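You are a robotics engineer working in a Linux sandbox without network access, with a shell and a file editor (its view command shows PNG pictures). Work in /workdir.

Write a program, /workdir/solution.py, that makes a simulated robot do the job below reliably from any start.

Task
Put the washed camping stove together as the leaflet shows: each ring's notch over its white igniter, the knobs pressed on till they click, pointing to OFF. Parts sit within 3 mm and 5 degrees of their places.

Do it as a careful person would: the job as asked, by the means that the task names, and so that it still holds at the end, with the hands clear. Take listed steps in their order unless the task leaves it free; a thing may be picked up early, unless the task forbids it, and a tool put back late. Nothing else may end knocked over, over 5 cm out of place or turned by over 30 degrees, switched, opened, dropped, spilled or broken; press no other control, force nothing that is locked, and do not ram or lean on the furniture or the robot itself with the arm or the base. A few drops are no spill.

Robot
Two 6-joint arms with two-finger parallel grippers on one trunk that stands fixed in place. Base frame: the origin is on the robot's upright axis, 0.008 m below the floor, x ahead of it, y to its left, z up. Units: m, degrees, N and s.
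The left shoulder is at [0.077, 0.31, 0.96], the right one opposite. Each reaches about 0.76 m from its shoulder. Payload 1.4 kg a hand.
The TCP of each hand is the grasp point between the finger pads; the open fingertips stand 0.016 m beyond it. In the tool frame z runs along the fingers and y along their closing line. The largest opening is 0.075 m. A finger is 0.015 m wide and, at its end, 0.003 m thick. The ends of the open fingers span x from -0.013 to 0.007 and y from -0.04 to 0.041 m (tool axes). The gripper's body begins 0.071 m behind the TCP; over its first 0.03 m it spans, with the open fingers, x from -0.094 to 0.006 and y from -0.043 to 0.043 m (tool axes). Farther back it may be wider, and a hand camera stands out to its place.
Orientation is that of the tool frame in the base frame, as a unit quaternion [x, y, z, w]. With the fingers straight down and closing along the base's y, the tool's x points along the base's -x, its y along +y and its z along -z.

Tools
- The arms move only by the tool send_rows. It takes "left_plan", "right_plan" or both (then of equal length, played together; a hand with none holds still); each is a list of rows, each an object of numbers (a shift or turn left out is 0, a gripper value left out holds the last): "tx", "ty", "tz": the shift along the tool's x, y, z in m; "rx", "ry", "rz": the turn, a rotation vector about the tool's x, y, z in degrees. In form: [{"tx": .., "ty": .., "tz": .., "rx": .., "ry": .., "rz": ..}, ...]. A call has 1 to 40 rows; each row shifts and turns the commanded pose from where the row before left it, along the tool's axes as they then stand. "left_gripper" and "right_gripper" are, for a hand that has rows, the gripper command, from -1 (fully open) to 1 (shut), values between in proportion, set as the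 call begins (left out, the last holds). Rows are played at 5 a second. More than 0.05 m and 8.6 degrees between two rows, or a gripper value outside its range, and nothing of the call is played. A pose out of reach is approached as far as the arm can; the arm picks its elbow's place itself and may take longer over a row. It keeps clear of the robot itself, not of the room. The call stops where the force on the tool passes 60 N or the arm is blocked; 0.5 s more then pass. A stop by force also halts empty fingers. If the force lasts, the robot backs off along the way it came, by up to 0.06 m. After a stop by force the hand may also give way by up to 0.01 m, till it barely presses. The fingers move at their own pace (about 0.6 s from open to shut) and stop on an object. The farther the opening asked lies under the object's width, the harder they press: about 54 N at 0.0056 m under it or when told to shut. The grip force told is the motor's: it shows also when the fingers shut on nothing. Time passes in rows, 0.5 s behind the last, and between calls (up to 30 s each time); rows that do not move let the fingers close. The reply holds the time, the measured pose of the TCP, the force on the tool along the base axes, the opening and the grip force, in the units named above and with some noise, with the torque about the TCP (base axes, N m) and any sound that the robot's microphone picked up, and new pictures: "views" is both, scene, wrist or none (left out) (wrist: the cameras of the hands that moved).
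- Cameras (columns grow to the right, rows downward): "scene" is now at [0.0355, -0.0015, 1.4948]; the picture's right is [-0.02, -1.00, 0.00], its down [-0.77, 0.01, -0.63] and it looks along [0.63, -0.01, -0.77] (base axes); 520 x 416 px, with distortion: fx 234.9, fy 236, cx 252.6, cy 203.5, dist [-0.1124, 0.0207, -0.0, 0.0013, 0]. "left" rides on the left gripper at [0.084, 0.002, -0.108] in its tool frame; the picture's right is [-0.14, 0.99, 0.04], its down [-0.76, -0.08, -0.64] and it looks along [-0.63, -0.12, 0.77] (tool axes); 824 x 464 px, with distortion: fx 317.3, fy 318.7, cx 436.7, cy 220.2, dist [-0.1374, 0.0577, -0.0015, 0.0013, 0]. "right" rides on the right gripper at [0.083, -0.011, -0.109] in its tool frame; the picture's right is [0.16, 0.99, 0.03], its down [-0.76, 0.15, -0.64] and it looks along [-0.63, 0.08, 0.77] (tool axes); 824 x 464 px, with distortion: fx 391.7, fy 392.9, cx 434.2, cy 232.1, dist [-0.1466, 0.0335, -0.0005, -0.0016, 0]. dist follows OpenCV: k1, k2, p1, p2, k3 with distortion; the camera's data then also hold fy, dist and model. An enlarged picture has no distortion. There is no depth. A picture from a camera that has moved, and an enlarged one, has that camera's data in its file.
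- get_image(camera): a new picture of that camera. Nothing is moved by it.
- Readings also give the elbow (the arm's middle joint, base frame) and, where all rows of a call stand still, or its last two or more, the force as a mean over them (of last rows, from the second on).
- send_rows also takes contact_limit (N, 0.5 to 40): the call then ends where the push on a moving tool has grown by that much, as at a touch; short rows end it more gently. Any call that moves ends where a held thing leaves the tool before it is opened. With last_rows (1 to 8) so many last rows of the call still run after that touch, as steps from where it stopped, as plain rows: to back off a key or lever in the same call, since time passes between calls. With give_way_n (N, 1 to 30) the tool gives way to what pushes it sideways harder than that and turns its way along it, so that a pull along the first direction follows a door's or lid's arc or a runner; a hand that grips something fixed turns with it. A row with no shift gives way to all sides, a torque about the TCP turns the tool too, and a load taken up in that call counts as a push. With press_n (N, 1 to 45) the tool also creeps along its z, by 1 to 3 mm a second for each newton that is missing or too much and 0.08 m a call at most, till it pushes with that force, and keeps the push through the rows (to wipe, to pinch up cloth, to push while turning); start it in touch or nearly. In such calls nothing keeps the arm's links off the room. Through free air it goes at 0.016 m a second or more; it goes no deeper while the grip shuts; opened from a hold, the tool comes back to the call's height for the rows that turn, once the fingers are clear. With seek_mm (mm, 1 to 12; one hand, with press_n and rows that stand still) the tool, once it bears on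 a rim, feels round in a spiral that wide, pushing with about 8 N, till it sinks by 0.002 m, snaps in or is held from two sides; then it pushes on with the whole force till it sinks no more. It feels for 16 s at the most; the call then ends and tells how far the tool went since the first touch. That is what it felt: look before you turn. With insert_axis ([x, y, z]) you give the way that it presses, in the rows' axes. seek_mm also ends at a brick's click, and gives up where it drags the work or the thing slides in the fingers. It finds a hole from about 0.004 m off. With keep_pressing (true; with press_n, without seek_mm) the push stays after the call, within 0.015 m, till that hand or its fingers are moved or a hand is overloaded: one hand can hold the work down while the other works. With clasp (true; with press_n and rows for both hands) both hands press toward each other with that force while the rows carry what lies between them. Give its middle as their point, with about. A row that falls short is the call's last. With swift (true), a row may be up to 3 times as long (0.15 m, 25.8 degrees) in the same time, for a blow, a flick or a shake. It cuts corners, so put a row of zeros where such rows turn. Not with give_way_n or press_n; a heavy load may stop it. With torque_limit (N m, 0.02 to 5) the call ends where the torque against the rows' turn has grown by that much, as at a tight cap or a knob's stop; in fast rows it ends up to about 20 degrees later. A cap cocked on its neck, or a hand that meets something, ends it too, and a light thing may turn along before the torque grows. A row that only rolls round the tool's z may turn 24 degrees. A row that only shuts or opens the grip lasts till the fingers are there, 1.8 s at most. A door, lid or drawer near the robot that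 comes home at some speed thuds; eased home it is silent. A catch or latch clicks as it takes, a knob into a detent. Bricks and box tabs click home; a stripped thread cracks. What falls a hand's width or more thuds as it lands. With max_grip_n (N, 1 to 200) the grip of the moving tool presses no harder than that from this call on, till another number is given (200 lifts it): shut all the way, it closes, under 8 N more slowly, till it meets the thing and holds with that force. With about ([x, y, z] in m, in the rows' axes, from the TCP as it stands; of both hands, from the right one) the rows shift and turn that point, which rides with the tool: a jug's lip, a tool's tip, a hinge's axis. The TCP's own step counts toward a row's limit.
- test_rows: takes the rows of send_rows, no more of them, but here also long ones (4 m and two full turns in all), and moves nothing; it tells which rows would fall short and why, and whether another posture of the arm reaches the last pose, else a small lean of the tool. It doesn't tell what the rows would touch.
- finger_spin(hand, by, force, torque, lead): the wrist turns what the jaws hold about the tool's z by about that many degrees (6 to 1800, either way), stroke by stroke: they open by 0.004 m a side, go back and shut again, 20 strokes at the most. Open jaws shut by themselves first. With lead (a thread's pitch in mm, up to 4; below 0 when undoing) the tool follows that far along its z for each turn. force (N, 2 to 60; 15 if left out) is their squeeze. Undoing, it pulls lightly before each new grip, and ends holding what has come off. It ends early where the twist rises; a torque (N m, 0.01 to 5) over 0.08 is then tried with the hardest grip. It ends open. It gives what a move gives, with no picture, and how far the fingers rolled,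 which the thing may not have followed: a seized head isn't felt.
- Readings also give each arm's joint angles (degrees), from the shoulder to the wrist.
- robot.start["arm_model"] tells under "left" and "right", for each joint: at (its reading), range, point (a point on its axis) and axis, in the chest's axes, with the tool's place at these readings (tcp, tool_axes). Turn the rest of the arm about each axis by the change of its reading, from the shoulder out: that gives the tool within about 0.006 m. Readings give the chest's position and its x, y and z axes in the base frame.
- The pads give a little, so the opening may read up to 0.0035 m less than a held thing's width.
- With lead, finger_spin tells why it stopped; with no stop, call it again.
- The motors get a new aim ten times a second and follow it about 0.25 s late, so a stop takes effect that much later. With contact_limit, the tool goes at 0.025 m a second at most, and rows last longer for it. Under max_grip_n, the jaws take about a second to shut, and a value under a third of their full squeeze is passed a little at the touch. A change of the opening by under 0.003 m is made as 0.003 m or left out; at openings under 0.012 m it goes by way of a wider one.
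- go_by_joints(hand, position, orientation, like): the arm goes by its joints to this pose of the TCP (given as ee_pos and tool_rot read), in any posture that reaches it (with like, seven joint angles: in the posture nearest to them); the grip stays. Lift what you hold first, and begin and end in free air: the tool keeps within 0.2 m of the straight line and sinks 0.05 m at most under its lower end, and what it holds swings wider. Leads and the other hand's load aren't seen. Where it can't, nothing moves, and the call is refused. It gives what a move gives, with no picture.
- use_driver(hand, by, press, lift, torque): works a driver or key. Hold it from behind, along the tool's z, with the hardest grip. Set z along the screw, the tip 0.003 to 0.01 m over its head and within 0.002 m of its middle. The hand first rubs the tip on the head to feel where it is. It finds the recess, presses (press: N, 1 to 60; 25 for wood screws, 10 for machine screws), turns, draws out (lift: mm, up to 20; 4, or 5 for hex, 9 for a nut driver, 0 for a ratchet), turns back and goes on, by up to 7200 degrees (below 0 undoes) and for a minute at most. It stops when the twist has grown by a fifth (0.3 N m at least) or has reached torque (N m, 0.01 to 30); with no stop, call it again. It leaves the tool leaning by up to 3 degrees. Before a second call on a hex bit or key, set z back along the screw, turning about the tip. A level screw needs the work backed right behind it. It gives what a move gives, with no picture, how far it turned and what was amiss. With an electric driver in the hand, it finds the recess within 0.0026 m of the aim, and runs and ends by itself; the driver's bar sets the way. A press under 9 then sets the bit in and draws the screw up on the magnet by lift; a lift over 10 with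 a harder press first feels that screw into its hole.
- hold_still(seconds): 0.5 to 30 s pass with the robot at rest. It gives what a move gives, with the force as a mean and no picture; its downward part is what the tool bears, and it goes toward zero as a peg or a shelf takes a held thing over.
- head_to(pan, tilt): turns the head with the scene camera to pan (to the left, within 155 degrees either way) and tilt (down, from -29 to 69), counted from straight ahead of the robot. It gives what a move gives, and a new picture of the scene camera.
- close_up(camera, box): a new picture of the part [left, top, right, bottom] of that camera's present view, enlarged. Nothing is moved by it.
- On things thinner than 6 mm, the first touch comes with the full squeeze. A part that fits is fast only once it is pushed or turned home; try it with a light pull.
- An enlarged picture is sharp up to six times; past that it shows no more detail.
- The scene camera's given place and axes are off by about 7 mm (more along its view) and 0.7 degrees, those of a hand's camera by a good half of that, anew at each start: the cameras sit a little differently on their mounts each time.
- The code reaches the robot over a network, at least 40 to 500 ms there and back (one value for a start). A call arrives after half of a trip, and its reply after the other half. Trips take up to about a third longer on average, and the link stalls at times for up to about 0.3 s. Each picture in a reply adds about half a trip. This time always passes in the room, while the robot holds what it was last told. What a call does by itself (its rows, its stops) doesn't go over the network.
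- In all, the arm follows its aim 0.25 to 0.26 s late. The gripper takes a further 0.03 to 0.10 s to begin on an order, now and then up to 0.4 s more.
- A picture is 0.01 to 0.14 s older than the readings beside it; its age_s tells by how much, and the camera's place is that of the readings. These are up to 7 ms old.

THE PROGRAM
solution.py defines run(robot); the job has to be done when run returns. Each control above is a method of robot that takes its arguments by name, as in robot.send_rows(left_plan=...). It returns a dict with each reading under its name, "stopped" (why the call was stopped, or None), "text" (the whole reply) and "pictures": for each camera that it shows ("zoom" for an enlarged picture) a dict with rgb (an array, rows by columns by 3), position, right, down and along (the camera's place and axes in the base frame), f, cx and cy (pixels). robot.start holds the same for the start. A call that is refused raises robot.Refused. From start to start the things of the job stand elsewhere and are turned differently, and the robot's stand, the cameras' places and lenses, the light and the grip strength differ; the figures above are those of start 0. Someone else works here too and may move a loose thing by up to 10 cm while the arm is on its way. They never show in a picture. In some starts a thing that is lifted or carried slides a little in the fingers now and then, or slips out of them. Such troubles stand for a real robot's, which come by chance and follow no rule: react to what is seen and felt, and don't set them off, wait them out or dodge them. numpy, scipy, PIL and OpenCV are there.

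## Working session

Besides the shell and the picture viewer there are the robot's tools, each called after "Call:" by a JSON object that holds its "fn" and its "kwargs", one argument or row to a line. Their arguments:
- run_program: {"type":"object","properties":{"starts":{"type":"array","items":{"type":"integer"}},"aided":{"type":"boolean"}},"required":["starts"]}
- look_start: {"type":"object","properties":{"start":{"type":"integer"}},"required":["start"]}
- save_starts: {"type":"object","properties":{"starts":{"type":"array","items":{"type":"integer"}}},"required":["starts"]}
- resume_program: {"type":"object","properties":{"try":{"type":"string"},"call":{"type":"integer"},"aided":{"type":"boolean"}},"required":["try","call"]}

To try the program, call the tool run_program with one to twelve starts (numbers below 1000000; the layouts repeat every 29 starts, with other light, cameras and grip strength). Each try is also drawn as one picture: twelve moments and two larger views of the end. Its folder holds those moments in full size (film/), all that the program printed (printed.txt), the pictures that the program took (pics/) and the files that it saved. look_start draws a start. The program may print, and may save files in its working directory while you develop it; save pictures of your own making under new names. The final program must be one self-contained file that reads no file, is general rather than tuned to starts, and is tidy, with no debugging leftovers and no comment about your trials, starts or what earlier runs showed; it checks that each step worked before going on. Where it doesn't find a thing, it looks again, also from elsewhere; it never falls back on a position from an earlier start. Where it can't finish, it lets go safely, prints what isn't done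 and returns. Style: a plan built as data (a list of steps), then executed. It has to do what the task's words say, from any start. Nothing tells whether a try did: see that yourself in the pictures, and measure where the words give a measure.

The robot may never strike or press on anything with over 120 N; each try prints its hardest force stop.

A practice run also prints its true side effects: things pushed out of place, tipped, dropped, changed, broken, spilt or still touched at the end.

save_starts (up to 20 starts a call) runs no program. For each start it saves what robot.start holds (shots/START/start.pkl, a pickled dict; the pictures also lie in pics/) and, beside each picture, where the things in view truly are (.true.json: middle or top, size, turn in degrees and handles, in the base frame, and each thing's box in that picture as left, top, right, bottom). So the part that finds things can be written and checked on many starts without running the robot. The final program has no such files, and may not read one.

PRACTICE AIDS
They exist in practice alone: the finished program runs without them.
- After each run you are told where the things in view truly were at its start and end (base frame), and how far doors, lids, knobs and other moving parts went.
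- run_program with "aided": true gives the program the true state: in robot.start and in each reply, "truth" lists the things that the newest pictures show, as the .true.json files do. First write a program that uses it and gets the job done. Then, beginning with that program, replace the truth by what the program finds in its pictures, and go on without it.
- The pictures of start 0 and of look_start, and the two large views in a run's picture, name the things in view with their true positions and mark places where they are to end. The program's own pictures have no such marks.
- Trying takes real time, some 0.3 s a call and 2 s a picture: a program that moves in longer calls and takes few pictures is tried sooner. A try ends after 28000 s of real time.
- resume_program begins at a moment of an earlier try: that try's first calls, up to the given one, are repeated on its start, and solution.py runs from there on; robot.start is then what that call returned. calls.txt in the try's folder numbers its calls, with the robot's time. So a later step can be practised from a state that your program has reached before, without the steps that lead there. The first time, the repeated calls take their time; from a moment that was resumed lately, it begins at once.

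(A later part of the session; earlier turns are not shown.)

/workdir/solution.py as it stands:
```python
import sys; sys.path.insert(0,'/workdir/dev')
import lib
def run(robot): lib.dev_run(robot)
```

```bash
cd /workdir; cat src/d_vision.py src/h_survey.py
```

```text
# ---------------------------------------------------------------- vision

class View:
    """One picture. told is the camera's pose as the robot reports it, pose the best known one."""

    def __init__(self, picture):
        self.rgb = picture["rgb"]
        self.size = np.array(self.rgb.shape[1::-1])
        self.focal = np.array([picture["f"], picture.get("fy", picture["f"])])
        self.middle = np.array([picture["cx"], picture["cy"]])
        self.dist = picture.get("dist", np.zeros(5))
        axes = Rotation.from_matrix(np.c_[picture["right"], picture["down"], picture["along"]])
        self.told = self.pose = frame(axes.as_matrix(), picture["position"])
        self.cache = {}

    @property
    def eye(self):
        return self.pose[:3, 3]

    def project(self, points):
        local = (points - self.eye) @ self.pose[:3, :3]
        depth = np.maximum(local[..., 2], 1e-4)
        x, y = local[..., 0] / depth, local[..., 1] / depth
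        k1, k2, p1, p2, k3 = self.dist
        r = np.minimum(x * x + y * y, 3.5)
        gain = 1 + r * (k1 + r * (k2 + r * k3)) + 2 * np.clip(p1 * y + p2 * x, -0.1, 0.1)
        return np.stack([x * gain + p2 * r, y * gain + p1 * r], -1) * self.focal + self.middle

    def holds(self, pixels, border=3):
        return ((pixels > border) & (pixels < self.size - 1 - border)).all(-1)

    def pixel_size(self, points):
        return np.maximum((points - self.eye) @ self.pose[:3, 2], 0.02) / self.focal[0]

    def relief(self, tint, blur):
        """The brightness less its soft shadows, and the direction of its gradient, fading out where that is weak."""
        if (tint, blur) not in self.cache:
            grey = self.rgb.astype(np.float32) @ np.array(tint, np.float32)
            grey, soft = (cv2.GaussianBlur(grey, (0, 0), size) for size in (blur, 3 * blur))
            slopes = np.dstack(np.gradient(grey - 0.8 * soft)[::-1])
            slopes /= np.hypot(norm(slopes, axis=2), (grey + 30) / (28 * blur))[..., None]
            self.cache[tint, blur] = grey - 0.8 * soft, slopes
        return self.cache[tint, blur]


def sample(image, pixels, method=cv2.INTER_LINEAR):
    return cv2.remap(image, np.clip(pixels, -9, 9999).astype(np.float32), None, method)


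def in_sight(points, eye, screens):
    free = np.ones(len(points), bool)
    for screen, place in screens:
        free &= ~screen.hides(apply(inv(place), points), apply(inv(place), eye), 1.2 * MM)
    return free


def visible_edges(shape, pose, eye, screens):
    """Middles and runs (darker side on the left) of the edges that no screen hides, in the shape's frame."""
    shown, sign = shape.seen_from(apply(inv(pose), eye))
    points, runs = shape.edges[shown, :3], shape.edges[shown, 3:6] * sign[:, None]
    free = in_sight(apply(pose, points), eye, screens)
    return points[free], runs[free]


def drawn(view, pose, points, runs):
    """Edges in a picture: their pixels, their normals toward the light side, and their lengths."""
    pixels = view.project(apply(pose, points))
    along = (view.project(apply(pose, points + runs / 10)) - pixels) * 10
    return pixels, unit(along)[:, ::-1] * [-1, 1], norm(along, axis=1)


def grid(reach, step, axes):
    ticks = np.arange(-round(reach / step), round(reach / step) + 1) * step
    return np.array(list(itertools.product(ticks, repeat=len(axes)))) @ axes


def shifts(reach, step, axes=np.eye(3)[:2]):
    return frame(origin=grid(reach, step, axes))


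def turns(reach, step, centre):
    return frame(rotation(grid(reach, step, np.eye(3))), centre) @ frame(origin=-centre)


def match(view, shape, poses, moves, grain, screens=(), keep=1):
    """Try each move on each pose of the shape; (score, pose) of every pose's best few, the best first."""
    results = []
    for pose in poses:
        points, runs = visible_edges(shape, pose, view.eye, screens)
        pixels, normals, lengths = drawn(view, pose, points, runs)
        used = np.flatnonzero(view.holds(pixels))
        used = used[::1 + len(used) // 300]
        if len(used) < 12:
            continue
        points = apply(pose, points[used])
        blur = max(0.75, round(2 * grain / np.median(view.pixel_size(points))) / 2)
        weights = np.minimum(lengths[used], 4 * blur)
        moved = points @ moves[:, :3, :3].transpose(0, 2, 1) + moves[:, None, :3, 3]
        slopes = sample(view.relief(shape.tint, blur)[1], view.project(moved))
        scores = dot(slopes, normals[used]) @ weights / weights.sum()
        results += [(scores[i], moves[i] @ pose) for i in np.argsort(-scores)[:keep]]
    return sorted(results, key=lambda result: -result[0])


def nearest_steps(grey, pixels, normals, lengths, reach):
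    """Along each normal, the strongest nearby step from dark to light: its pixel and its steepness."""
    ticks = np.arange(-reach - 1, reach + 1.01, 0.5)
    across = pixels[:, None] + normals[:, None] * ticks[:, None]
    along = (normals[:, ::-1] * [1, -1] * np.minimum(lengths, 8)[:, None])[:, None]
    profile = sum(sample(grey, across + along * share, cv2.INTER_CUBIC) for share in (-0.25, 0, 0.25)) / 3
    slope = profile[:, 2:] - profile[:, :-2]
    before, here, after, ticks = slope[:, :-2], slope[:, 1:-1], slope[:, 2:], ticks[2:-2]
    peaks = np.where((here >= before) & (here > after), here, 0)
    best = np.arange(len(pixels)), (peaks * np.exp(-(ticks / reach) ** 2)).argmax(1)
    bend = np.minimum(before[best] - 2 * here[best] + after[best], -1e-6)
    shift = ticks[best[1]] + np.clip((before[best] - after[best]) / bend, -1, 1) / 4
    return pixels + normals * shift[:, None], peaks[best]


@dataclass
class Fit:
    pose: np.ndarray
    share: float = 0.0       # of the edges that should show, those found in place
    count: int = 0
    quality: float = 0.0     # the share, lessened where the picture's edges run another way
    doubt: np.ndarray = field(default_factory=lambda: np.eye(6))


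def fit(views, shape, guess, spread, reaches, screens=(), about=None, start=None):
    """Lay a shape's edges on those of pictures taken from one place.

    spread is how far the guess may be off along and round the axes of the frame `about`
    (by default upright at the guess); reaches are the search widths of the rounds, in metres.
    """
    about = frame(origin=guess[:3, 3]) if about is None else about
    prior = np.diag(np.asarray(spread, float) ** -2)
    step = np.zeros(6) if start is None else offset(np.eye(4), inv(about) @ start @ inv(guess) @ about)
    result = Fit(guess)

    def moved(by):
        return about @ nudged(np.eye(4), by) @ inv(about) @ guess

    for reach in reaches:
        pose = moved(step)
        points, runs = visible_edges(shape, pose, views[0].eye, screens)
        seen, facts = [], []
        for view in views:
            pixels, normals, lengths = drawn(view, pose, points, runs)
            used = view.holds(pixels, 5)
            if used.sum() < 4:
                continue
            pixel = view.pixel_size(apply(pose, points[used]))
            width = max(2, round(reach / np.median(pixel)))
            found, steepness = nearest_steps(view.relief(shape.tint, 0.75)[0], pixels[used], normals[used],
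                                             lengths[used], width)
            seen.append((view, points[used], found, normals[used]))
            facts.append(np.c_[np.minimum(lengths[used] / 3, 1), steepness > 1.7,
                               np.hypot(0.25, 0.1 * MM / pixel), np.full(len(found), width)])
        if not seen:
            return Fit(guess)
        weight, sharp, noise, width = np.vstack(facts).T

        def misses(by):
            place = moved(by)
            return np.concatenate([dot(view.project(apply(place, where)) - found, normals)
                                   for view, where, found, normals in seen], -1)

        for narrowing in (2, 4, 6, 8):
            miss = misses(step)
            slope = (misses(step + np.eye(6) * 1e-6) - miss) * 1e6
            trust = weight * sharp / noise ** 2 / (1 + (miss / np.maximum(2 * noise, width / narrowing)) ** 2) ** 2
            doubt = inv(slope * trust @ slope.T / 4 + prior)
            step = step - doubt @ (slope * trust @ miss / 4 + prior @ step)
        good = sharp * (abs(misses(step)) < 3 * noise)
        result = Fit(moved(step), good @ weight / weight.sum(), int(good @ weight), 0.0, doubt)
    agreement = np.concatenate([dot(sample(view.relief(shape.tint, 0.75)[1], found[None])[0], normals)
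                                for view, _, found, normals in seen])
    result.quality = (good * np.maximum(agreement, 0)) @ weight / weight.sum()
    return result


class TopView:
    """Pictures laid out on a level plane, as seen from above."""

    CORNER, CELL, CELLS = np.array([0.14, -0.9]), 1.6 * MM, (510, 1150)

    def __init__(self, views, height):
        self.height = height
        points = self.place(np.dstack(np.indices(self.CELLS)))
        self.rgb = np.zeros((*self.CELLS, 3), np.float32)
        self.known = np.zeros(self.CELLS, bool)
        for view in views:
            pixels = view.project(points)
            inside = view.holds(pixels)
            self.rgb[inside] = sample(view.rgb, pixels)[inside]
            self.known |= inside

    def place(self, cells):
        flat = self.CORNER + cells * self.CELL
        return np.concatenate([flat, np.full_like(flat[..., :1], self.height)], -1)

    def cell(self, point):
        return tuple(np.round((point[:2] - self.CORNER) / self.CELL).astype(int))

    def at(self, image, points):
        return sample(image, ((points[..., :2] - self.CORNER) / self.CELL)[None, :, ::-1])[0]

    def blurred(self, image, size):
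        return cv2.GaussianBlur(image, (0, 0), size / self.CELL)

    def grain(self):
        """Twice the direction across the edges, as complex numbers that fade out where there is none."""
        rgb = self.blurred(self.rgb, 1.2 * MM)
        down, across = np.gradient(rgb, axis=(0, 1))
        squared = (down + 1j * across) ** 2
        return squared.sum(2) / (abs(squared).sum(2) + (1 + norm(rgb, axis=2) / 50) ** 2)

    def disc(self, size):
        return cv2.getStructuringElement(cv2.MORPH_ELLIPSE, (int(size / self.CELL) | 1,) * 2)

    def peaks(self, image, apart, least, most):
        """Places of the highest local maxima that lie some way apart."""
        cells = np.argwhere((image >= cv2.dilate(image, self.disc(apart))) & (image > least) & self.known)
        chosen = []
        for point in self.place(cells[np.argsort(-image[tuple(cells.T)])]):
            if len(chosen) < most and all(norm(point - other) > apart for other in chosen):
                chosen.append(point)
        return chosen


def stove_guesses(views, height):
    """(pose, scale) at which the red dots on the stove's top would explain small red spots."""
    top = TopView(views, height)
    red = top.blurred((top.rgb[..., 0] - top.rgb[..., 1]) / (top.rgb.sum(2) + 60), 1.2 * MM)
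    rim = top.disc(22 * MM)
    rim[1:-1, 1:-1] &= 1 - cv2.erode(rim, np.ones((3, 3)))[1:-1, 1:-1]
    spots = red - cv2.dilate(red, rim)
    nearby = np.clip(cv2.dilate(spots, top.disc(10 * MM)), 0, 0.08)
    dots = np.array([[bay + x, y, 0] for bay in BAYS for x, y, _ in DOTS]) * MM
    guesses = []
    for left, right in itertools.permutations(top.peaks(spots, 15 * MM, 0.03, 40), 2):
        scale = norm(right - left) / (BAYS[2] * MM)
        if 0.8 < scale < 1.25:
            for first in (0, 2):
                pose = upright(left, np.arctan2(*(right - left)[1::-1])) @ frame(origin=-dots[first] * scale)
                guesses.append((top.at(nearby, apply(pose, dots * scale)).sum(), pose, scale))
    return [guess[1:] for guess in sorted(guesses, key=lambda guess: -guess[0])[:4]]
# ---------------------------------------------------------------- looking over the table

CONVINCING = 0.62        # the least quality of a fit that is believed
FINE = np.array([2.5, 1.2, 0.8, 0.8]) * MM
NEAR_YAWS = {"ring": range(-6, 7, 2), "cap": [0], "knob": [-10, 0, 10], "support": [-3, 0, 3]}
EVERY_YAW = {"ring": range(0, 360, 2), "cap": [0], "knob": range(0, 360, 10), "support": range(-45, 45, 3)}
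# How high the outlines of a part lie that show from above, and how far inside its radius.
OUTLINES = {"support": (4, [-1, 8]), "cap": (7, [-1]), "knob": (5, [-2]), "ring": (22, [0, 8, 15])}


def take_picture(robot, camera, box=None):
    if box is None:
        return View(robot.get_image(camera=camera)["pictures"][camera])
    return View(robot.close_up(camera=camera, box=[int(edge) for edge in box])["pictures"]["zoom"])


def spun(pose, degrees):
    return pose @ upright((0, 0, 0), np.asarray(degrees) * DEG)


class Look:
    """What a camera sees from one place: a whole picture, and enlarged ones as they are needed."""

    def __init__(self, camera):
        self.camera = camera
        self.whole = camera.picture()
        self.tiles, self.details = [], []

    def enlarged(self, pixel, zoom):
        size = np.round(self.whole.size / zoom)
        corner = np.round(np.clip(pixel - size / 2, 0, self.whole.size - size))
        return self.camera.picture(np.r_[corner, corner + size])

    @property
    def views(self):
        return [self.whole, *self.tiles]

    def best_view(self, point):
        """The tile that has the point farthest from its border, else the whole picture."""
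        def room(view):
            pixel = view.project(point)
            return 20 if view is self.whole else min(*pixel, *(view.size - pixel))
        return max(self.views, key=room)

    def detail(self, point, radius):
        """A picture that shows a ball round the point as sharply as is of use."""
        for view in self.details:
            if view.holds(view.project(point), radius / view.pixel_size(point)):
                return view
        pixel = self.whole.pixel_size(point)
        zoom = min(self.whole.size[1] * pixel / (2 * radius), pixel / (0.1 * MM), 6)
        if zoom < 1.3:
            return self.whole
        self.details.append(self.enlarged(self.whole.project(point), zoom))
        return self.details[-1]


class Head:
    """The scene camera."""

    def __init__(self, robot):
        self.robot, self.aim = robot, None
        self.tilt_error, self.eye = np.eye(4), None

    def picture(self, box=None):
        view = take_picture(self.robot, "scene", box)
        view.pose = view.told @ self.tilt_error
        return view

    def look(self, aim, height):
        """A look with three tiles along the band of the table that the arms can reach."""
        if aim != self.aim:
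            self.robot.head_to(pan=aim[0], tilt=aim[1])
            self.aim = aim
        look = Look(self)
        row = look.whole.project(apply(upright((0, 0, height), aim[0] * DEG), (0.52, 0, 0)))[1]
        look.tiles = [look.enlarged((column, row), 2.7) for column in np.linspace(0, look.whole.size[0], 3)]
        return look


def find_stove(look, height):
    """The world with just the stove in it, if the head's look shows it."""
    spread, found = [0.02] * 3 + [0.02, 0.02, 0.1], []
    for pose, scale in stove_guesses(look.views, height):
        for sizes in itertools.permutations(RING_RADIUS):
            result = fit(look.tiles, shape_of("stove", sizes, scale), pose, spread, np.array([6, 4, 2, 2]) * MM)
            found.append((result.share * (result.count > 120), World(result.pose, scale, sizes)))
        if max(share for share, _ in found) > 0.8:
            break
    share, world = max(found, key=lambda pair: pair[0], default=(0, None))
    trace("found", share, world and world.sizes, result)  #DEV
    if share < 0.6:
        return None
    views = [look.detail(world.on_stove(x, 0, 0)[:3, 3], 0.17) for x in (-120, 120)]
    world.stove = fit(views, world.shape(), world.stove, spread, np.array([3, 2, 1]) * MM).pose
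    return world


def follow_stove(look, world):
    """Keep up with the stove if it has slid over the table; tells whether the head's look shows it."""
    def fit_from(pose):
        return fit(look.tiles, world.shape(), pose, [0.02, 0.02, 1e-5, 1e-5, 1e-5, 0.1],
                   np.array([6, 4, 2, 2]) * MM, world.screens())

    best = fit_from(world.stove)
    if best.share < 0.75:
        fits = [fit_from(pose) for pose, _ in stove_guesses(look.views, world.stove[2, 3])]
        best = max(fits + [best], key=lambda result: result.count)
    trace("follow", best, offset(world.stove, best.pose))  #DEV
    if best.share > 0.5 and distance(world.stove, best.pose) > 1.2 * MM:
        world.move_stove(best.pose)
    return best.share > 0.5


def likely_places(views, world, part):
    """Where edges of any colour follow the part's outline, on the table and on the stove; then its seats."""
    height, insets = OUTLINES[part.kind]
    for floor in (world.table, world.stove[2, 3]):
        top = TopView(views, floor + height * world.mm)
        grain, scores = top.grain(), []
        reach = int(1.6 * part.radius * world.mm / top.CELL)
        cells = np.dstack(np.indices([2 * reach + 1] * 2)) - reach
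        squares = (abs(cells @ rotation(UP * yaw * DEG)[:2, :2]).max(2) for yaw in range(0, 90, 4))
        for radii in squares if part.kind == "support" else [norm(cells, axis=2)]:
            weights = sum(np.exp(-((radii * top.CELL / world.mm - part.radius + inset) / 1.5) ** 2) for inset in insets)
            pattern = (np.dstack(np.gradient(radii)) @ [1, 1j]) ** 2 * weights / weights.sum()
            scores.append(correlate(grain, pattern.astype(np.complex64), "same", "fft").real)
        points = top.peaks(top.blurred(np.max(scores, 0), 3 * MM), 0.03, 0.18, 24)
        places = [upright([*point[:2], world.floor(point)]) for point in points]
        yield from [place for place in places if abs(place[2, 3] - floor) < 0.01 and world.is_free(place)][:8]
    yield from (world.seat(part.kind, bay) for bay in world.empty_bays(part.kind))


def notch_bearing(view, ring, pose, mm, screens):
    """How many degrees round from a ring's -y its plain top face looks cut."""
    rims = np.vstack([level(circle(ring.radius - inset, 360), RING_TOP) for inset in (3.2, 4.2, 5.2)])
    points = apply(spun(pose, -90), rims * mm)
    colours = sample(view.rgb, view.project(points).reshape(3, 360, 2)).astype(float)
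    usual = median_filter(colours, (1, 61, 1), mode="wrap")
    odd = np.minimum(norm(colours - usual, axis=2) / (norm(usual, axis=2) + 30), 0.2)
    odd *= in_sight(points, view.eye, screens).reshape(3, 360)
    return wrapped(uniform_filter1d(odd.mean(0), round(NOTCH / (ring.radius - 4.2) / DEG), mode="wrap").argmax(), 360)


def best_of(fits):
    return max(fits, key=lambda result: result.quality, default=Fit(np.eye(4)))


def examine(world, view, part, guess, reach, yaws=NEAR_YAWS, rise=0.0, tilt=0.0, screens=()):
    """The best fit of a part that may be off a guess by some reach, rise and tilt, and turned by any of the yaws."""
    shape, screens = world.shape(part), [*screens, *world.screens(part)]
    step = max(reach / 6, 1.3 * view.pixel_size(guess[:3, 3]))
    spread = [5 * MM] * 2 + [rise + 0.3 * MM] + [tilt + 0.2 * DEG] * 2 + [1e-5 if part.kind == "cap" else 10 * DEG]

    def fit_from(pose):
        return fit([view], shape, pose, spread, FINE[part.kind == "ring":], screens, about=pose)

    tilts = frame(rotation(grid(tilt, 2 * step / (part.radius * world.mm), np.eye(3)[:2])))
    poses = (spun(guess, yaws[part.kind])[:, None] @ tilts).reshape(-1, 4, 4)
    moves = (shifts(reach, step)[:, None] @ shifts(rise, step, [UP])).reshape(-1, 4, 4)
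    best = best_of(fit_from(pose) for _, pose in match(view, shape, poses, moves, step / 2.6, screens, keep=2)[:5])
    if part.kind == "ring" and best.quality > 0.4:
        bearing = notch_bearing(view, part, best.pose, world.mm, screens)
        if abs(bearing) > 7:
            turned = best_of(map(fit_from, spun(best.pose, [bearing - 2, bearing + 2])))
            trace("notch", bearing, best, turned)  #DEV
            best = turned if turned.quality > best.quality - 0.05 else best
    return best


def examine_held(world, view, part, fingers):
    """The best fit of a part that may have slid or swivelled between the fingers, though it seldom has."""
    shape, screens = world.shape(part), [fingers, *world.screens(part)]
    pads = fingers[1] @ frame(origin=(0, 0, 0.01))

    def fit_from(pose):
        return fit([view], shape, pose, [1 * MM, 0.5 * MM, 1 * MM, 1 * DEG, 3 * DEG, 1 * DEG], FINE, screens, pads)

    fits = [fit_from(part.pose)]
    if fits[0].share < 0.8:
        swivels = pads @ frame(rotation(grid(40 * DEG, 2 * DEG, np.eye(3)[1:2]))) @ inv(pads) @ part.pose
        matches = match(view, shape, swivels, shifts(12 * MM, 1.5 * MM, pads[:3, [0, 2]].T), 0.6 * MM, screens)
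        matches.sort(key=lambda pair: 2.5 * distance(part.pose, pair[1]) - pair[0])
        fits += [fit_from(pose) for _, pose in matches[:6] + sorted(matches, key=lambda pair: -pair[0])[:3]]
    return max(fits, key=lambda result: result.quality - 2.5 * distance(part.pose, result.pose))


def find_parts(look, world, wanted, screens=()):
    """Move those of the wanted parts that a look shows into the world, the plainest kinds first."""
    for part in sorted(wanted, key=lambda part: list(OUTLINES).index(part.kind)):
        for place in likely_places(look.views, world, part):
            result = examine(world, look.detail(place[:3, 3], 1.9 * part.radius * world.mm), part, place, 10 * MM,
                             EVERY_YAW, screens=screens)
            trace("lead", str(part), place[:3, 3], result)  #DEV
            if result.quality > CONVINCING:
                part.pose = result.pose
                wanted.remove(part)
                world.parts.append(part)
                break
```

```bash
cd /workdir; cat dev/lib.py; cat dev/tr.sh dev/sg.sh; python dev/build.py /tmp/sol.py; wc /tmp/sol.py; cat dev/build.py
```

```text
import os;os.environ.setdefault("OPENBLAS_NUM_THREADS","1")
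import glob,pickle,time,sys,os
sys.path.insert(0,'/workdir/dev')
for _f in sorted(glob.glob('/workdir/src/[a-z]_*.py')): exec(compile(open(_f).read(),_f,'exec'))
from mont import mont
np.set_printoptions(precision=2,suppress=True,linewidth=170)
def show(d): return np.r_[d[:3]*1000,d[3:]/DEG].round(2)
def overlay(view,items,k=1,screens=(),im=None):
    if im is None: im=cv2.resize(view.rgb,None,fx=k,fy=k,interpolation=cv2.INTER_CUBIC).copy()
    for shape,pose,*col in items:
        p,r=visible_edges(shape,pose,view.eye,[s for s in screens if s[0] is not shape])
        a=view.project(apply(pose,p-r*.3));b=view.project(apply(pose,p+r*.3))
        for u,v in zip(a,b):
            if abs(np.r_[u,v]).max()<3000: cv2.line(im,tuple(((u+.5)*k*16-8).astype(int)),tuple(((v+.5)*k*16-8).astype(int)),col[0] if col else (0,255,0),1,cv2.LINE_AA,4)
    return im
def true_stove(things):
    t=[t for t in things if 'stove'==t['name'].split()[-1]]
    if not t: return None,None
    t=t[0];s=max(t['size'][:2])/.48;z=t['centre'][2]-t['size'][2]/2
    return upright([*t['centre'][:2],z],t['yaw']*DEG)@frame(origin=np.array([0,-.011,.0582])*s),s
import json,PIL.Image
def load_pic(f):
    p=json.load(open(f[:-4]+'.json'));p={k:(np.array(v) if isinstance(v,list) else v) for k,v in p.items()};p['rgb']=np.array(PIL.Image.open(f).convert('RGB'));return p
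def true_parts(things):
    return [Part(t['name'].split()[-1],t['name'].split()[0] if 'burner' in t['name'] else '',upright([*t['centre'][:2],t['foot_top_z'][0]],t['yaw']*DEG)) for t in things if t['name'].split()[-1] in KINDS]
exec(compile(open('/workdir/dev/harness.py').read(),'/workdir/dev/harness.py','exec'))
#!/bin/bash
# usage: tr.sh runglob pattern
for d in /workdir/runs/$1*; do echo "== $(basename $d)"; grep -E "${2:-^[0-9]+ (leg|seated|SETBACK|seek|press|notch|scale|Trace)}" $d/trace.txt | cut -c1-${3:-170}; done
#!/bin/bash
# sg.sh run from to [exclude regex] [width]
awk -v a=$2 -v b=$3 '$1>=a && $1<=b' /workdir/runs/$1/trace.txt | grep -vE "${4:-  [.:] |still|surprise|down|follow|missing \[\]}" | cut -c1-${5:-140}
1813 lines, longest 126
 1813 10629 86864 /tmp/sol.py
import glob,re,sys
parts=[open('/workdir/src/_doc.txt').read().strip()]
for f in sorted(glob.glob('/workdir/src/[a-z]_*.py')):
    parts.append(''.join(l for l in open(f) if not l.rstrip().endswith('#DEV')).strip())
src=parts[0]+'\n\n'+'\n\n\n'.join(parts[1:])+'\n'
assert 'trace' not in src
compile(src,'s','exec')
open(sys.argv[1] if len(sys.argv)>1 else '/workdir/solution.py','w').write(src);print(len(src.splitlines()),'lines, longest',max(map(len,src.splitlines())))
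```

Call:
{"fn": "run_program", "kwargs": {
  "starts": [3,21,2,4,5,6],
  "aided": true
}}

```text
start 3: the program ran to its end; ended at 956 s after 833 calls; force stops 1, the hardest at 60 N; side effects: none; picture: runs/025_start3/film.png
truly, at the start (base frame, m): medium burner ring middle [0.496, 0.155, 0.744], turned -15.0 degrees; medium burner cap middle [0.449, 0.216, 0.737], turned 50.0 degrees; pan support middle [0.458, 0.541, 0.755], turned -141.0 degrees; small burner ring middle [0.67, -0.283, 0.744], turned 129.0 degrees; small burner cap middle [0.514, 0.049, 0.737], turned -139.0 degrees; pan support middle [0.658, 0.594, 0.755], turned -80.0 degrees; large burner ring middle [0.535, -0.145, 0.744], turned -57.0 degrees; large burner cap middle [0.494, -0.033, 0.737], turned -71.0 degrees; pan support middle [0.738, -0.108, 0.755], turned 65.0 degrees; stove knob middle [0.442, 0.322, 0.744], turned -29.0 degrees; stove knob middle [0.628, -0.219, 0.744], turned 53.0 degrees; stove knob middle [0.46, 0.062, 0.744], turned 136.0 degrees
truly, at the end (base frame, m): medium burner ring middle [0.645, 0.388, 0.801], turned -80.0 degrees; medium burner cap middle [0.645, 0.388, 0.814], turned 13.0 degrees; pan support middle [0.67, 0.226, 0.81], turned -171.0 degrees; small burner ring middle [0.67, 0.226, 0.801], turned -80.0 degrees; small burner cap middle [0.67, 0.227, 0.814], turned -120.0 degrees; pan support middle [0.645, 0.387, 0.81], turned -81.0 degrees; large burner ring middle [0.695, 0.066, 0.801], turned -76.0 degrees; large burner cap middle [0.695, 0.066, 0.814], turned 7.0 degrees; pan support middle [0.695, 0.064, 0.81], turned 99.0 degrees; stove knob middle [0.519, 0.368, 0.808], turned -81.0 degrees; stove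 knob middle [0.571, 0.045, 0.808], turned -81.0 degrees; stove knob middle [0.545, 0.207, 0.808], turned -81.0 degrees
The stove is put together.
cpu 50

start 21: the program ran to its end; ended at 1158 s after 808 calls; force stops 0; side effects: none; picture: runs/025_start21/film.png
truly, at the start (base frame, m): medium burner ring middle [0.546, -0.283, 0.746], turned -63.0 degrees; medium burner cap middle [0.488, 0.142, 0.738], turned 80.0 degrees; pan support middle [0.589, 0.425, 0.756], turned 106.0 degrees; small burner ring middle [0.46, -0.36, 0.746], turned 149.0 degrees; small burner cap middle [0.493, -0.209, 0.738], turned 11.0 degrees; pan support middle [0.802, 0.351, 0.756], turned 1.0 degrees; large burner ring middle [0.495, 0.267, 0.746], turned 143.0 degrees; large burner cap middle [0.468, -0.034, 0.738], turned -96.0 degrees; pan support middle [0.707, -0.465, 0.756], turned 0.0 degrees; stove knob middle [0.513, 0.079, 0.746], turned 114.0 degrees; stove knob middle [0.678, -0.332, 0.746], turned 102.0 degrees; stove knob middle [0.503, -0.103, 0.746], turned 155.0 degrees
truly, at the end (base frame, m): medium burner ring middle [0.694, 0.185, 0.803], turned -96.0 degrees; medium burner cap middle [0.693, 0.185, 0.815], turned 103.0 degrees; pan support middle [0.692, 0.184, 0.811], turned 83.0 degrees; small burner ring middle [0.675, 0.023, 0.803], turned -98.0 degrees; small burner cap middle [0.674, 0.023, 0.815], turned 31.0 degrees; pan support middle [0.674, 0.023, 0.811], turned -7.0 degrees; large burner ring middle [0.655, -0.139, 0.803], turned -97.0 degrees; large burner cap middle [0.654, -0.139, 0.815], turned -57.0 degrees; pan support middle [0.655, -0.139, 0.811], turned -7.0 degrees; stove knob middle [0.568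, 0.2, 0.809], turned -97.0 degrees; stove knob middle [0.53, -0.124, 0.809], turned -97.0 degrees; stove knob middle [0.549, 0.038, 0.809], turned -97.0 degrees
The stove is put together.
cpu 51

start 2: the program ran to its end; ended at 1086 s after 748 calls; force stops 0; side effects: none; picture: runs/025_start2/film.png
truly, at the start (base frame, m): medium burner ring middle [0.414, -0.066, 0.745], turned 67.0 degrees; medium burner cap middle [0.393, 0.188, 0.737], turned 2.0 degrees; pan support middle [0.442, 0.634, 0.756], turned -179.0 degrees; small burner ring middle [0.429, -0.163, 0.745], turned 171.0 degrees; small burner cap middle [0.458, -0.312, 0.737], turned 43.0 degrees; pan support middle [0.66, 0.648, 0.756], turned 26.0 degrees; large burner ring middle [0.521, -0.162, 0.745], turned 20.0 degrees; large burner cap middle [0.397, 0.304, 0.737], turned -139.0 degrees; pan support middle [0.695, -0.12, 0.756], turned -71.0 degrees; stove knob middle [0.434, 0.499, 0.745], turned -21.0 degrees; stove knob middle [0.409, 0.09, 0.745], turned -85.0 degrees; stove knob middle [0.652, -0.249, 0.745], turned 137.0 degrees; camping stove middle [0.608, 0.206, 0.772], turned -87.0 degrees
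truly, at the end (base frame, m): medium burner ring middle [0.62, 0.369, 0.803], turned -89.0 degrees; medium burner cap middle [0.619, 0.369, 0.816], turned -41.0 degrees; pan support middle [0.622, 0.202, 0.812], turned -180.0 degrees; small burner ring middle [0.624, 0.202, 0.803], turned -89.0 degrees; small burner cap middle [0.624, 0.202, 0.816], turned 119.0 degrees; pan support middle [0.621, 0.368, 0.812], turned 1.0 degrees; large burner ring middle [0.625, 0.035, 0.803], turned -91.0 degrees; large burner cap middle [0.625, 0.035, 0.816], turned -107.0 degrees; pan support middle [0.626, 0.034, 0.812], turned -89.0 degrees; stove knob middle [0.491, 0.368, 0.81], turned -90.0 degrees; stove knob middle [0.493, 0.2, 0.81], turned -90.0 degrees; stove knob middle [0.495, 0.033, 0.81], turned -89.0 degrees
The stove is put together.
cpu 49

start 4: the program ran to its end; ended at 1115 s after 787 calls; force stops 0; side effects: none; picture: runs/025_start4/film.png
truly, at the start (base frame, m): medium burner ring middle [0.334, -0.265, 0.754], turned 37.0 degrees; medium burner cap middle [0.51, 0.167, 0.747], turned 154.0 degrees; pan support middle [0.56, 0.371, 0.764], turned -86.0 degrees; small burner ring middle [0.541, -0.566, 0.754], turned 174.0 degrees; small burner cap middle [0.395, -0.367, 0.747], turned -106.0 degrees; pan support middle [0.727, 0.279, 0.764], turned -175.0 degrees; large burner ring middle [0.409, -0.57, 0.754], turned -110.0 degrees; large burner cap middle [0.448, 0.023, 0.747], turned -166.0 degrees; pan support middle [0.547, -0.441, 0.764], turned 171.0 degrees; stove knob middle [0.586, 0.202, 0.754], turned -48.0 degrees; stove knob middle [0.515, 0.225, 0.754], turned -34.0 degrees; stove knob middle [0.392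, -0.19, 0.754], turned -18.0 degrees
truly, at the end (base frame, m): medium burner cap middle [0.679, 0.049, 0.819], turned 96.0 degrees; pan support middle [0.679, 0.049, 0.815], turned -104.0 degrees; small burner ring middle [0.642, -0.1, 0.807], turned -103.0 degrees; small burner cap middle [0.642, -0.1, 0.819], turned -14.0 degrees; pan support middle [0.643, -0.1, 0.815], turned 166.0 degrees; large burner ring middle [0.605, -0.248, 0.807], turned -104.0 degrees; large burner cap middle [0.606, -0.248, 0.819], turned 165.0 degrees; pan support middle [0.607, -0.249, 0.815], turned 166.0 degrees; stove knob middle [0.527, -0.072, 0.813], turned -104.0 degrees; stove knob middle [0.564, 0.077, 0.813], turned -105.0 degrees; stove knob middle [0.491, -0.22, 0.813], turned -105.0 degrees
The stove is put together.
cpu 50

start 5: the program ran to its end; ended at 4457 s after 4341 calls; force stops 0; side effects: none; picture: runs/025_start5/film.png
truly, at the start (base frame, m): medium burner ring middle [0.535, -0.291, 0.754], turned 179.0 degrees; medium burner cap middle [0.352, 0.496, 0.746], turned -176.0 degrees; pan support middle [0.499, 0.655, 0.764], turned 12.0 degrees; small burner ring middle [0.405, 0.064, 0.754], turned -39.0 degrees; small burner cap middle [0.41, -0.002, 0.746], turned 77.0 degrees; pan support middle [0.663, 0.691, 0.764], turned -166.0 degrees; large burner ring middle [0.462, -0.154, 0.754], turned 1.0 degrees; large burner cap middle [0.411, 0.179, 0.746], turned 142.0 degrees; pan support middle [0.709, -0.172, 0.764], turned -6.0 degrees; stove knob middle [0.514, 0.525, 0.754], turned -23.0 degrees; stove knob middle [0.368, 0.391, 0.754], turned -2.0 degrees; stove knob middle [0.446, -0.067, 0.754], turned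 -168.0 degrees; camping stove middle [0.596, 0.221, 0.781], turned -76.0 degrees
truly, at the end (base frame, m): medium burner ring middle [0.628, 0.373, 0.815], turned 133.0 degrees; medium burner cap middle [0.629, 0.372, 0.802], turned -152.0 degrees; pan support middle [0.5, 0.656, 0.764], turned 13.0 degrees; small burner ring middle [0.625, 0.29, 0.819], turned 74.0 degrees; small burner cap middle [0.625, 0.293, 0.806], turned -84.0 degrees; pan support middle [0.663, 0.691, 0.764], turned -166.0 degrees; large burner ring middle [0.662, 0.065, 0.812], turned -77.0 degrees; large burner cap middle [0.662, 0.065, 0.825], turned 81.0 degrees; pan support middle [0.709, -0.172, 0.764], turned -6.0 degrees; stove knob middle [0.514, 0.525, 0.754], turned -23.0 degrees; stove knob middle [0.368, 0.391, 0.754], turned -2.0 degrees; stove knob middle [0.446, -0.067, 0.754], turned -168.0 degrees
Not done: seat the rings with their notches over the igniters; put the caps on the rings; set the pan supports into the wells; press the knobs on, pointing to OFF
cpu 1644

start 6: the program ran to its end; ended at 1180 s after 808 calls; force stops 0; side effects: none; picture: runs/025_start6/film.png
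truly, at the start (base frame, m): medium burner ring middle [0.499, -0.262, 0.744], turned -81.0 degrees; medium burner cap middle [0.425, -0.378, 0.736], turned -94.0 degrees; pan support middle [0.524, 0.484, 0.754], turned -157.0 degrees; small burner ring middle [0.41, -0.138, 0.744], turned 130.0 degrees; small burner cap middle [0.39, 0.023, 0.736], turned 72.0 degrees; pan support middle [0.783, 0.384, 0.754], turned -102.0 degrees; large burner ring middle [0.395, -0.295, 0.744], turned 0.0 degrees; large burner cap middle [0.431, 0.27, 0.736], turned -15.0 degrees; pan support middle [0.744, -0.294, 0.754], turned 8.0 degrees; stove knob middle [0.438, 0.334, 0.744], turned -29.0 degrees; stove knob middle [0.453, 0.197, 0.744], turned -163.0 degrees; stove knob middle [0.335, -0.398, 0.744], turned 133.0 degrees; camping stove middle [0.62, 0.063, 0.77], turned -100.0 degrees
truly, at the end (base frame, m): medium burner ring middle [0.67, 0.216, 0.8], turned -100.0 degrees; medium burner cap middle [0.67, 0.216, 0.812], turned 18.0 degrees; pan support middle [0.671, 0.216, 0.808], turned 170.0 degrees; small burner ring middle [0.641, 0.058, 0.8], turned -100.0 degrees; small burner cap middle [0.642, 0.058, 0.812], turned 32.0 degrees; pan support middle [0.642, 0.058, 0.808], turned -100.0 degrees; large burner ring middle [0.613, -0.102, 0.8], turned -101.0 degrees; large burner cap middle [0.612, -0.102, 0.812], turned -56.0 degrees; pan support middle [0.612, -0.101, 0.808], turned -10.0 degrees; stove knob middle [0.547, 0.239, 0.806], turned -100.0 degrees; stove knob middle [0.519, 0.08, 0.806], turned -100.0 degrees; stove knob middle [0.49, -0.079, 0.806], turned -100.0 degrees
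The stove is put together.
cpu 46
```

```bash
cd /workdir; dev/tr.sh 025 "^[0-9]+ (SETBACK|seek)" 130 | head -120
```

```text
== 025_start2
504 seek (-2.4 -2.4 6.1 0.0 0.2 -0.1)
526 seek (-2.2 -2.5 7.2 -0.0 0.2 -0.5)
538 seek (-1.8 0.1 2.3 0.9 0.1 -0.0)
560 seek (-2.5 0.0 5.4 0.8 0.1 -0.2)
== 025_start21
60 SETBACK the fingers have not closed squarely on the spindle
156 seek (-0.6 0.3 9.3 0.5 -0.3 0.1)
357 seek (0.2 1.4 1.8 0.1 -0.2 0.3)
== 025_start3
189 seek (1.0 2.6 3.3 0.0 -2.1 0.6)
418 SETBACK the left arm stopped in row 1 (left hand): the force on the tool passed its limit at 60 N (the readings are from after
480 SETBACK the fingers have not closed squarely on the support
501 SETBACK the left arm stopped in row 5 (left hand): the held thing left the tool; the commanded pose is now the measured one
535 SETBACK the support has slid too far in the fingers
584 seek (2.1 -0.9 4.3 -0.7 -1.3 0.3)
== 025_start4
316 seek (1.8 -0.3 6.2 0.6 -2.2 -0.4)
335 seek (2.3 0.1 6.4 -0.2 -1.6 -0.5)
349 seek (0.9 -0.6 6.1 0.3 -1.0 -0.3)
372 seek (2.1 -0.8 6.6 0.1 -0.9 -0.3)
376 SETBACK the large cap does not go into its place
== 025_start5
380 seek (2.5 0.4 2.4 -0.6 -1.6 0.1)
425 seek (0.5 1.9 8.8 2.6 -2.6 -0.3)
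440 seek (0.4 3.0 9.4 2.5 -1.5 -0.1)
453 seek (-4.3 2.4 9.5 1.6 0.3 0.3)
466 seek (-3.7 3.0 8.6 2.2 0.1 0.1)
470 SETBACK the support does not go into its place
776 SETBACK not in sight: small cap, medium cap, small ring, medium ring
1049 SETBACK not in sight: small cap, small ring, medium ring
1348 SETBACK not in sight: small cap, small ring, medium ring, medium cap
1646 SETBACK not in sight: small cap, small ring, medium ring, medium cap
1949 SETBACK not in sight: small cap, small ring, medium ring, medium cap
2247 SETBACK not in sight: small cap, small ring, medium ring, medium cap
2538 SETBACK not in sight: small cap, small ring, medium ring, medium cap
2842 SETBACK not in sight: small cap, small ring, medium ring, medium cap
3137 SETBACK not in sight: small cap, small ring, medium ring, medium cap
3439 SETBACK not in sight: small cap, small ring, medium ring, medium cap
3732 SETBACK not in sight: small cap, small ring, medium ring
4031 SETBACK not in sight: small cap, small ring, medium ring, medium cap
4322 SETBACK not in sight: small cap, small ring, medium ring, medium cap
== 025_start6
79 seek (-0.7 -0.4 6.8 -0.1 -0.1 -0.1)
468 seek (-2.2 -0.0 6.0 0.5 -1.6 0.0)
567 seek (-0.8 1.2 4.1 0.6 -0.4 -0.2)
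580 seek (-1.9 0.5 3.0 0.1 0.1 -0.1)
```

View /workdir/runs/025_start5/film.png

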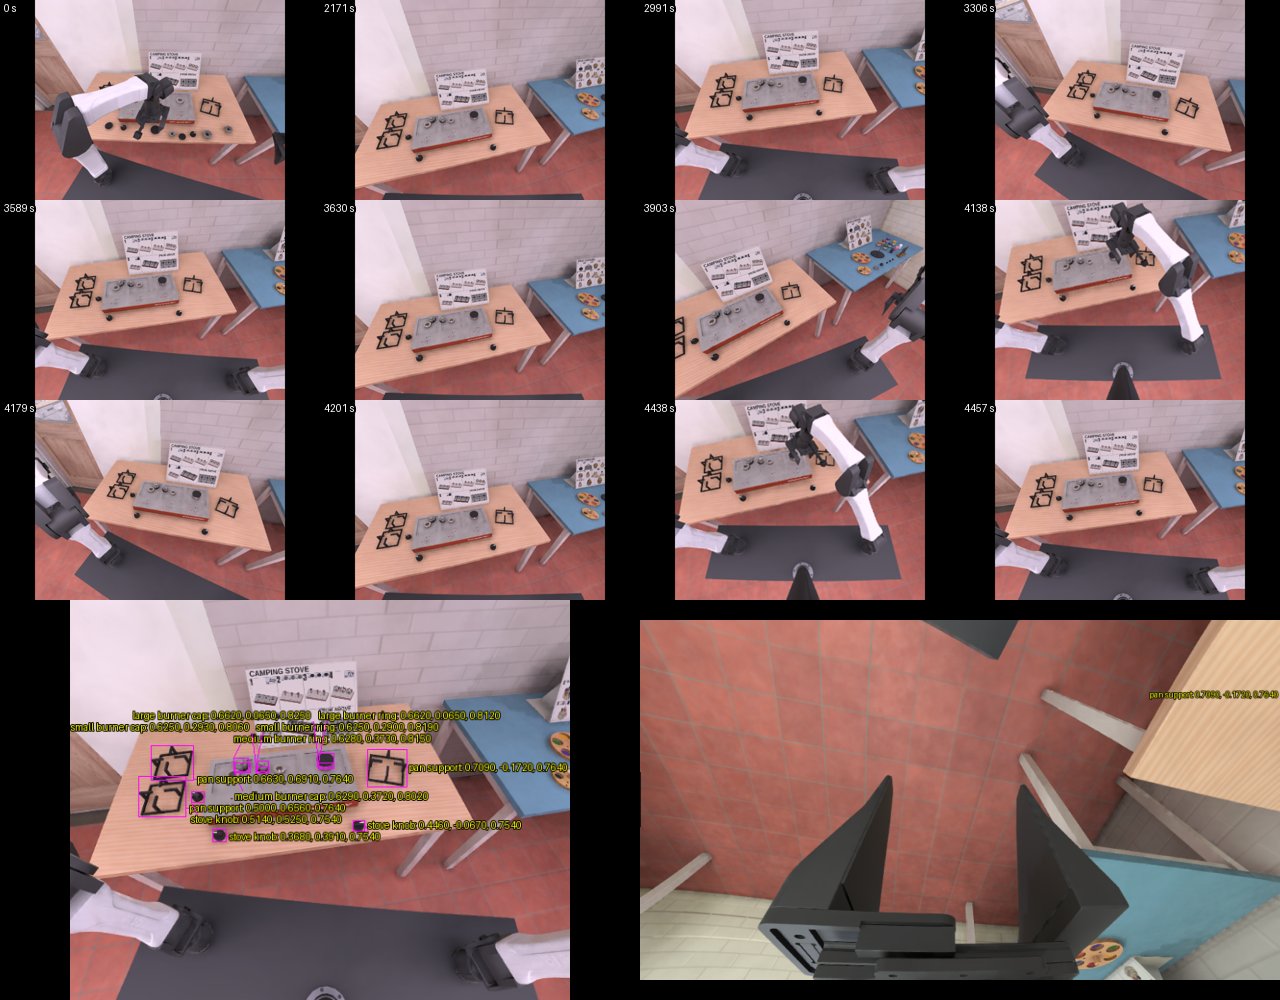

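```bash
cd /workdir; cat dev/harness.py
```

```text
# exec'd after the sources: tracing, recording, replay
import traceback
TR=dict(out=None,truth={},n=0,job=None,moves=[],states={},looks=[],dir='.',pics=True,W=None)
def fmt(v):
    if isinstance(v,Fit): return f'[sh {v.share:.2f} q {v.quality:.2f} n {v.count}]'
    if isinstance(v,np.ndarray) and v.shape==(6,): return '('+' '.join(f'{x:.1f}' for x in show(v))+')'
    if isinstance(v,(float,np.floating)): return f'{v:.4g}'
    if isinstance(v,Arm): return v.name[0].upper()
    if isinstance(v,Leg): return f'{v.arm.name} lean {np.arccos(-v.grip.pose[2,2])/DEG:.0f} w {v.grip.width*1e3:.1f} open {v.grip.opening*1e3:.0f} head {np.arctan2(-v.grip.pose[0,1],v.grip.pose[1,1])/DEG:.0f} from {v.source[:2,3]} to {v.goal[:2,3]} last {v.last}'
    return str(v)
def say(*a): print(TR['n'],*map(fmt,a),file=TR['out'],flush=True)
def vs_truth(w,part,pose):
    if TR['W'] is None: return ''
    P=TR['W']@inv(w.stove)@pose;c=apply(P,[0,0,HEIGHT[part.kind]/2*w.mm])
    T=[t for t in TR['truth'] if t['name'].split()[-1]==part.kind]
    if not T: return ''
    t=min(T,key=lambda t:norm(t['centre']-c))
    return f"truth-est {((t['centre']-c)*1e3).round(1)} yaw {wrapped(t['yaw']-yaw_of(P)/DEG,360/SYMMETRY[part.kind]) if part.kind!='cap' else 0:.1f} tilt {t['tilt']}/{tilt_of(P)/DEG:.1f}"
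def snap(tag,view,items,screens):
    if TR['pics']: cv2.imwrite(f"{TR['dir']}/o{TR['n']:03d}_{tag}.jpg",overlay(view,items,screens=screens)[...,::-1])
def keep_state():
    j=TR['job'];strip=lambda o:{k:v for k,v in o.__dict__.items() if k not in('robot','views','details','arms','head')}
    TR['states'][TR['n']]=pickle.dumps((strip(j),strip(j.head),[strip(a) for a in j.arms],TR['W'],TR.get('s')))
def resumed_job(robot,at=None):
    d,n=at or open('/workdir/dev/resume.txt').read().split();S=pickle.load(open(glob.glob(f'/workdir/runs/{d}')[0]+'/states.pkl','rb'))
    a,b,c,TR['W'],TR['s']=pickle.loads(S[int(n)])
    def mk(C,d,**k): o=C.__new__(C);o.__dict__.update(d,**k);return o
    TR['job']=mk(Job,a,head=mk(Head,b,robot=robot,views=[],details=[]),arms=[mk(Arm,x,robot=robot) for x in c]);return TR['job']
def trace(tag,*a):
    if tag in('leg','survey','SETBACK','scale'): keep_state()
    if tag=='send':
        arm,n,opt,r=a;TR['moves'].append((TR['n'],arm.name,arm.command,arm.reading,str(arm.load),arm.force,list(opt)))
        snd=[l for l in r['text'].splitlines() if 'sound' in l.lower() or 'hear' in l.lower()]
        say('  .',arm,n,'lag',offset(arm.reading,arm.command),'F',arm.force.round(0),'w',arm.width,opt or '',r['stopped'] or '',snd or '')
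    elif tag=='stove':
        say(tag,*a[:3])
        if a[1].share<.8 or TR.get('all'): snap(tag,a[3][0],[(TR['job'].world.shape(),a[1].pose)],a[4])
    elif tag=='scale':
        say(tag,a[0].world.scale,TR.get('s'))
    elif tag=='survey':
        w=a[0].world
        for p in w.parts: say('  :',str(p),p.pose[:3,3],p.bay,vs_truth(w,p,p.pose))
        say('missing',[str(p) for p in a[0].missing])
    elif tag in('spot','hold'):
        job,arm,part,r,views=a;w=job.world
        say(tag,str(part),r,'moved',offset(part.pose if tag=='spot' else arm.pose@arm.hold,r.pose),vs_truth(w,part,r.pose))
        snap(tag,views[-1],[(w.shape(part),r.pose)],[arm.fingers()])
        TR['looks'].append(dict(n=TR['n'],tag=tag,kind=part.kind,size=part.size,view={k:v for k,v in views[-1].__dict__.items() if k not in('rgb','cache')},pose=r.pose,guess=part.pose,truth=TR['truth'],W=TR['W'],stove=w.stove,scale=w.scale,sizes=w.sizes,tool=arm.pose,width=arm.width,parts=[(p.kind,p.size,p.pose,p.bay) for p in w.parts if p is not part]))
    else: say(tag,*a)
def heed(o):
    if o.get('truth'):
        TR['truth']=o['truth'];W,s=true_stove(o['truth'])
        if W is not None and TR['W'] is None: TR['W'],TR['s']=W,s
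class Rec:
    def __init__(s,r): s.r=r;s.start=r.start;s.Refused=r.Refused;s.log=[('start',{},r.start)];heed(r.start)
    def __getattr__(s,n):
        def g(**k):
            TR['n']+=1;o=getattr(s.r,n)(**k);heed(o)
            s.log.append((n,k,{**o,'pictures':{c:{a:b for a,b in p.items() if a!='rgb'} for c,p in o.get('pictures',{}).items()}}));return o
        return g
def pic_files(d,log):
    fs=sorted(glob.glob(d+'/pics/*.png'),key=lambda f:int(os.path.basename(f).split('_')[0]));fs=[f for f in fs if not os.path.basename(f).startswith('000_')]
    idx=[i for i,l in enumerate(log) if i and l[2].get('pictures')]
    fs=fs[-len(idx):]
    return dict(zip(idx,fs))
class Replay:
    class Refused(Exception): pass
    def __init__(s,d,stop=10**9):
        s.d=d;s.log=pickle.load(open(d+'/log.pkl','rb'));s.start=s.log[0][2];s.stop=stop;heed(s.start)
        s.files=pic_files(d,s.log)
    def __getattr__(s,n):
        def g(**k):
            i=TR['n']+1;L=s.log
            if i>=min(len(L),s.stop): raise KeyboardInterrupt(f'replay ends at {i} {n}')
            sc=lambda j:0<j<len(L) and L[j][0]=='close_up' and L[j][1]['camera']=='scene'
            if n=='close_up' and k['camera']=='scene':
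                lo=hi=i if sc(i) else i-1
                while sc(lo-1): lo-=1
                while sc(hi+1): hi+=1
                i=min(range(lo,hi+1),key=lambda j:norm(np.subtract(L[j][1]['box'],k['box'])));TR['n']=max(TR['n'],i)
            else:
                while sc(i): i+=1
                if n=='send_rows' and L[i][0]!=n: i-=1
                while n!='send_rows' and L[i][0]=='send_rows': i+=1
                if L[i][0]!=n: raise KeyboardInterrupt(f'replay ends at {i} {n}')
                TR['n']=i
            o=s.log[i][2];heed(o)
            return {**o,'pictures':{c:{**p,'rgb':np.array(PIL.Image.open(s.files[i]).convert('RGB'))} for c,p in o['pictures'].items()}}
        return g
_init=Job.__init__
def _keep(s,r):
    if r.start['time_s']>0: s.__dict__=resumed_job(r).__dict__
    else: _init(s,r)
    TR['job']=s
Job.__init__=_keep
def dev_run(robot,main=None):
    r=Rec(robot);TR['out']=open('trace.txt','w');t=time.process_time()
    try: (main or run)(r)
    except Exception: e=traceback.format_exc();say(e);print(e[-300:])
    pickle.dump(r.log,open('log.pkl','wb'));pickle.dump(TR['moves'],open('moves.pkl','wb'));pickle.dump(TR['looks'],open('looks.pkl','wb'));pickle.dump(TR['states'],open('states.pkl','wb'));print('cpu',round(time.process_time()-t))

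def looks(pattern,want=lambda l:True):
    for d in sorted(glob.glob(f'/workdir/runs/{pattern}*')):
        if not os.path.exists(d+'/looks.pkl'): continue
        F=pic_files(d,pickle.load(open(d+'/log.pkl','rb')))
        for l in pickle.load(open(d+'/looks.pkl','rb')):
            if want(l):
                v=View.__new__(View);v.__dict__=dict(l['view'],rgb=np.array(PIL.Image.open(F[l['n']]).convert('RGB')),cache={});l['view']=v;l['run']=os.path.basename(d)
                l['world']=World(l['stove'],l['scale'],l['sizes'],[Part(*p) for p in l['parts']]);l['part']=Part(l['kind'],l['size'],l['guess']);l['fingers']=(finger_shape(round(l['width'],3)),l['tool'])
                yield l

def state(run,n=None):
    S=pickle.load(open(glob.glob(f'/workdir/runs/{run}')[0]+'/states.pkl','rb'));n=sorted(S)[1] if n is None else n
    return resumed_job(None,(run,n))
import builtins
def print(*a,**k):
    if 'file' in k or not TR['out'] or not any(str(a[0]).startswith(s.name) for s in PLAN): builtins.print(*a,**k)
def crop_look(l,pose=None,w=170,h=110):
    v=l['view'];pose=l['pose'] if pose is None else pose
    im=overlay(v,[(l['world'].shape(l['part']),pose)],screens=[l['fingers']]);c=np.clip(v.project(l['guess'][:3,3]).astype(int),[w,h],v.size-[w,h])
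    im=cv2.resize(im,(2*w,2*h),interpolation=cv2.INTER_AREA) if v.focal[0]>500 or l['kind']=='support' else im[c[1]-h:c[1]+h,c[0]-w:c[0]+w].copy()
    cv2.putText(im,f"{l['run'][9:]}/{l['n']}",(2,14),0,.5,(0,0,255));return im
def head_look(run,n,job):
    """the head look that ended at or before call n"""
    d=glob.glob(f'/workdir/runs/{run}')[0];L=pickle.load(open(d+'/log.pkl','rb'));F=pic_files(d,L)
    i=max(k for k in range(n+1) if L[k][0]=='get_image' and L[k][1]['camera']=='scene');V=[]
    while i<len(L) and (not V or L[i][0]=='close_up'):
        p=list(L[i][2]['pictures'].values())[0];v=View({**p,'rgb':np.array(PIL.Image.open(F[i]).convert('RGB'))});v.pose=v.told@job.head.tilt_error;V.append(v);i+=1
    k=Look.__new__(Look);k.whole,k.tiles,k.details=V[0],V[1:4],V[4:];k.truth=next((L[q][2]['truth'] for q in range(i-len(V),-1,-1) if len(L[q][2].get('truth') or [])>=13),None)
    k.enlarged=lambda px,z:k.tiles[int(np.clip(px[0]//174,0,2))];return k
```

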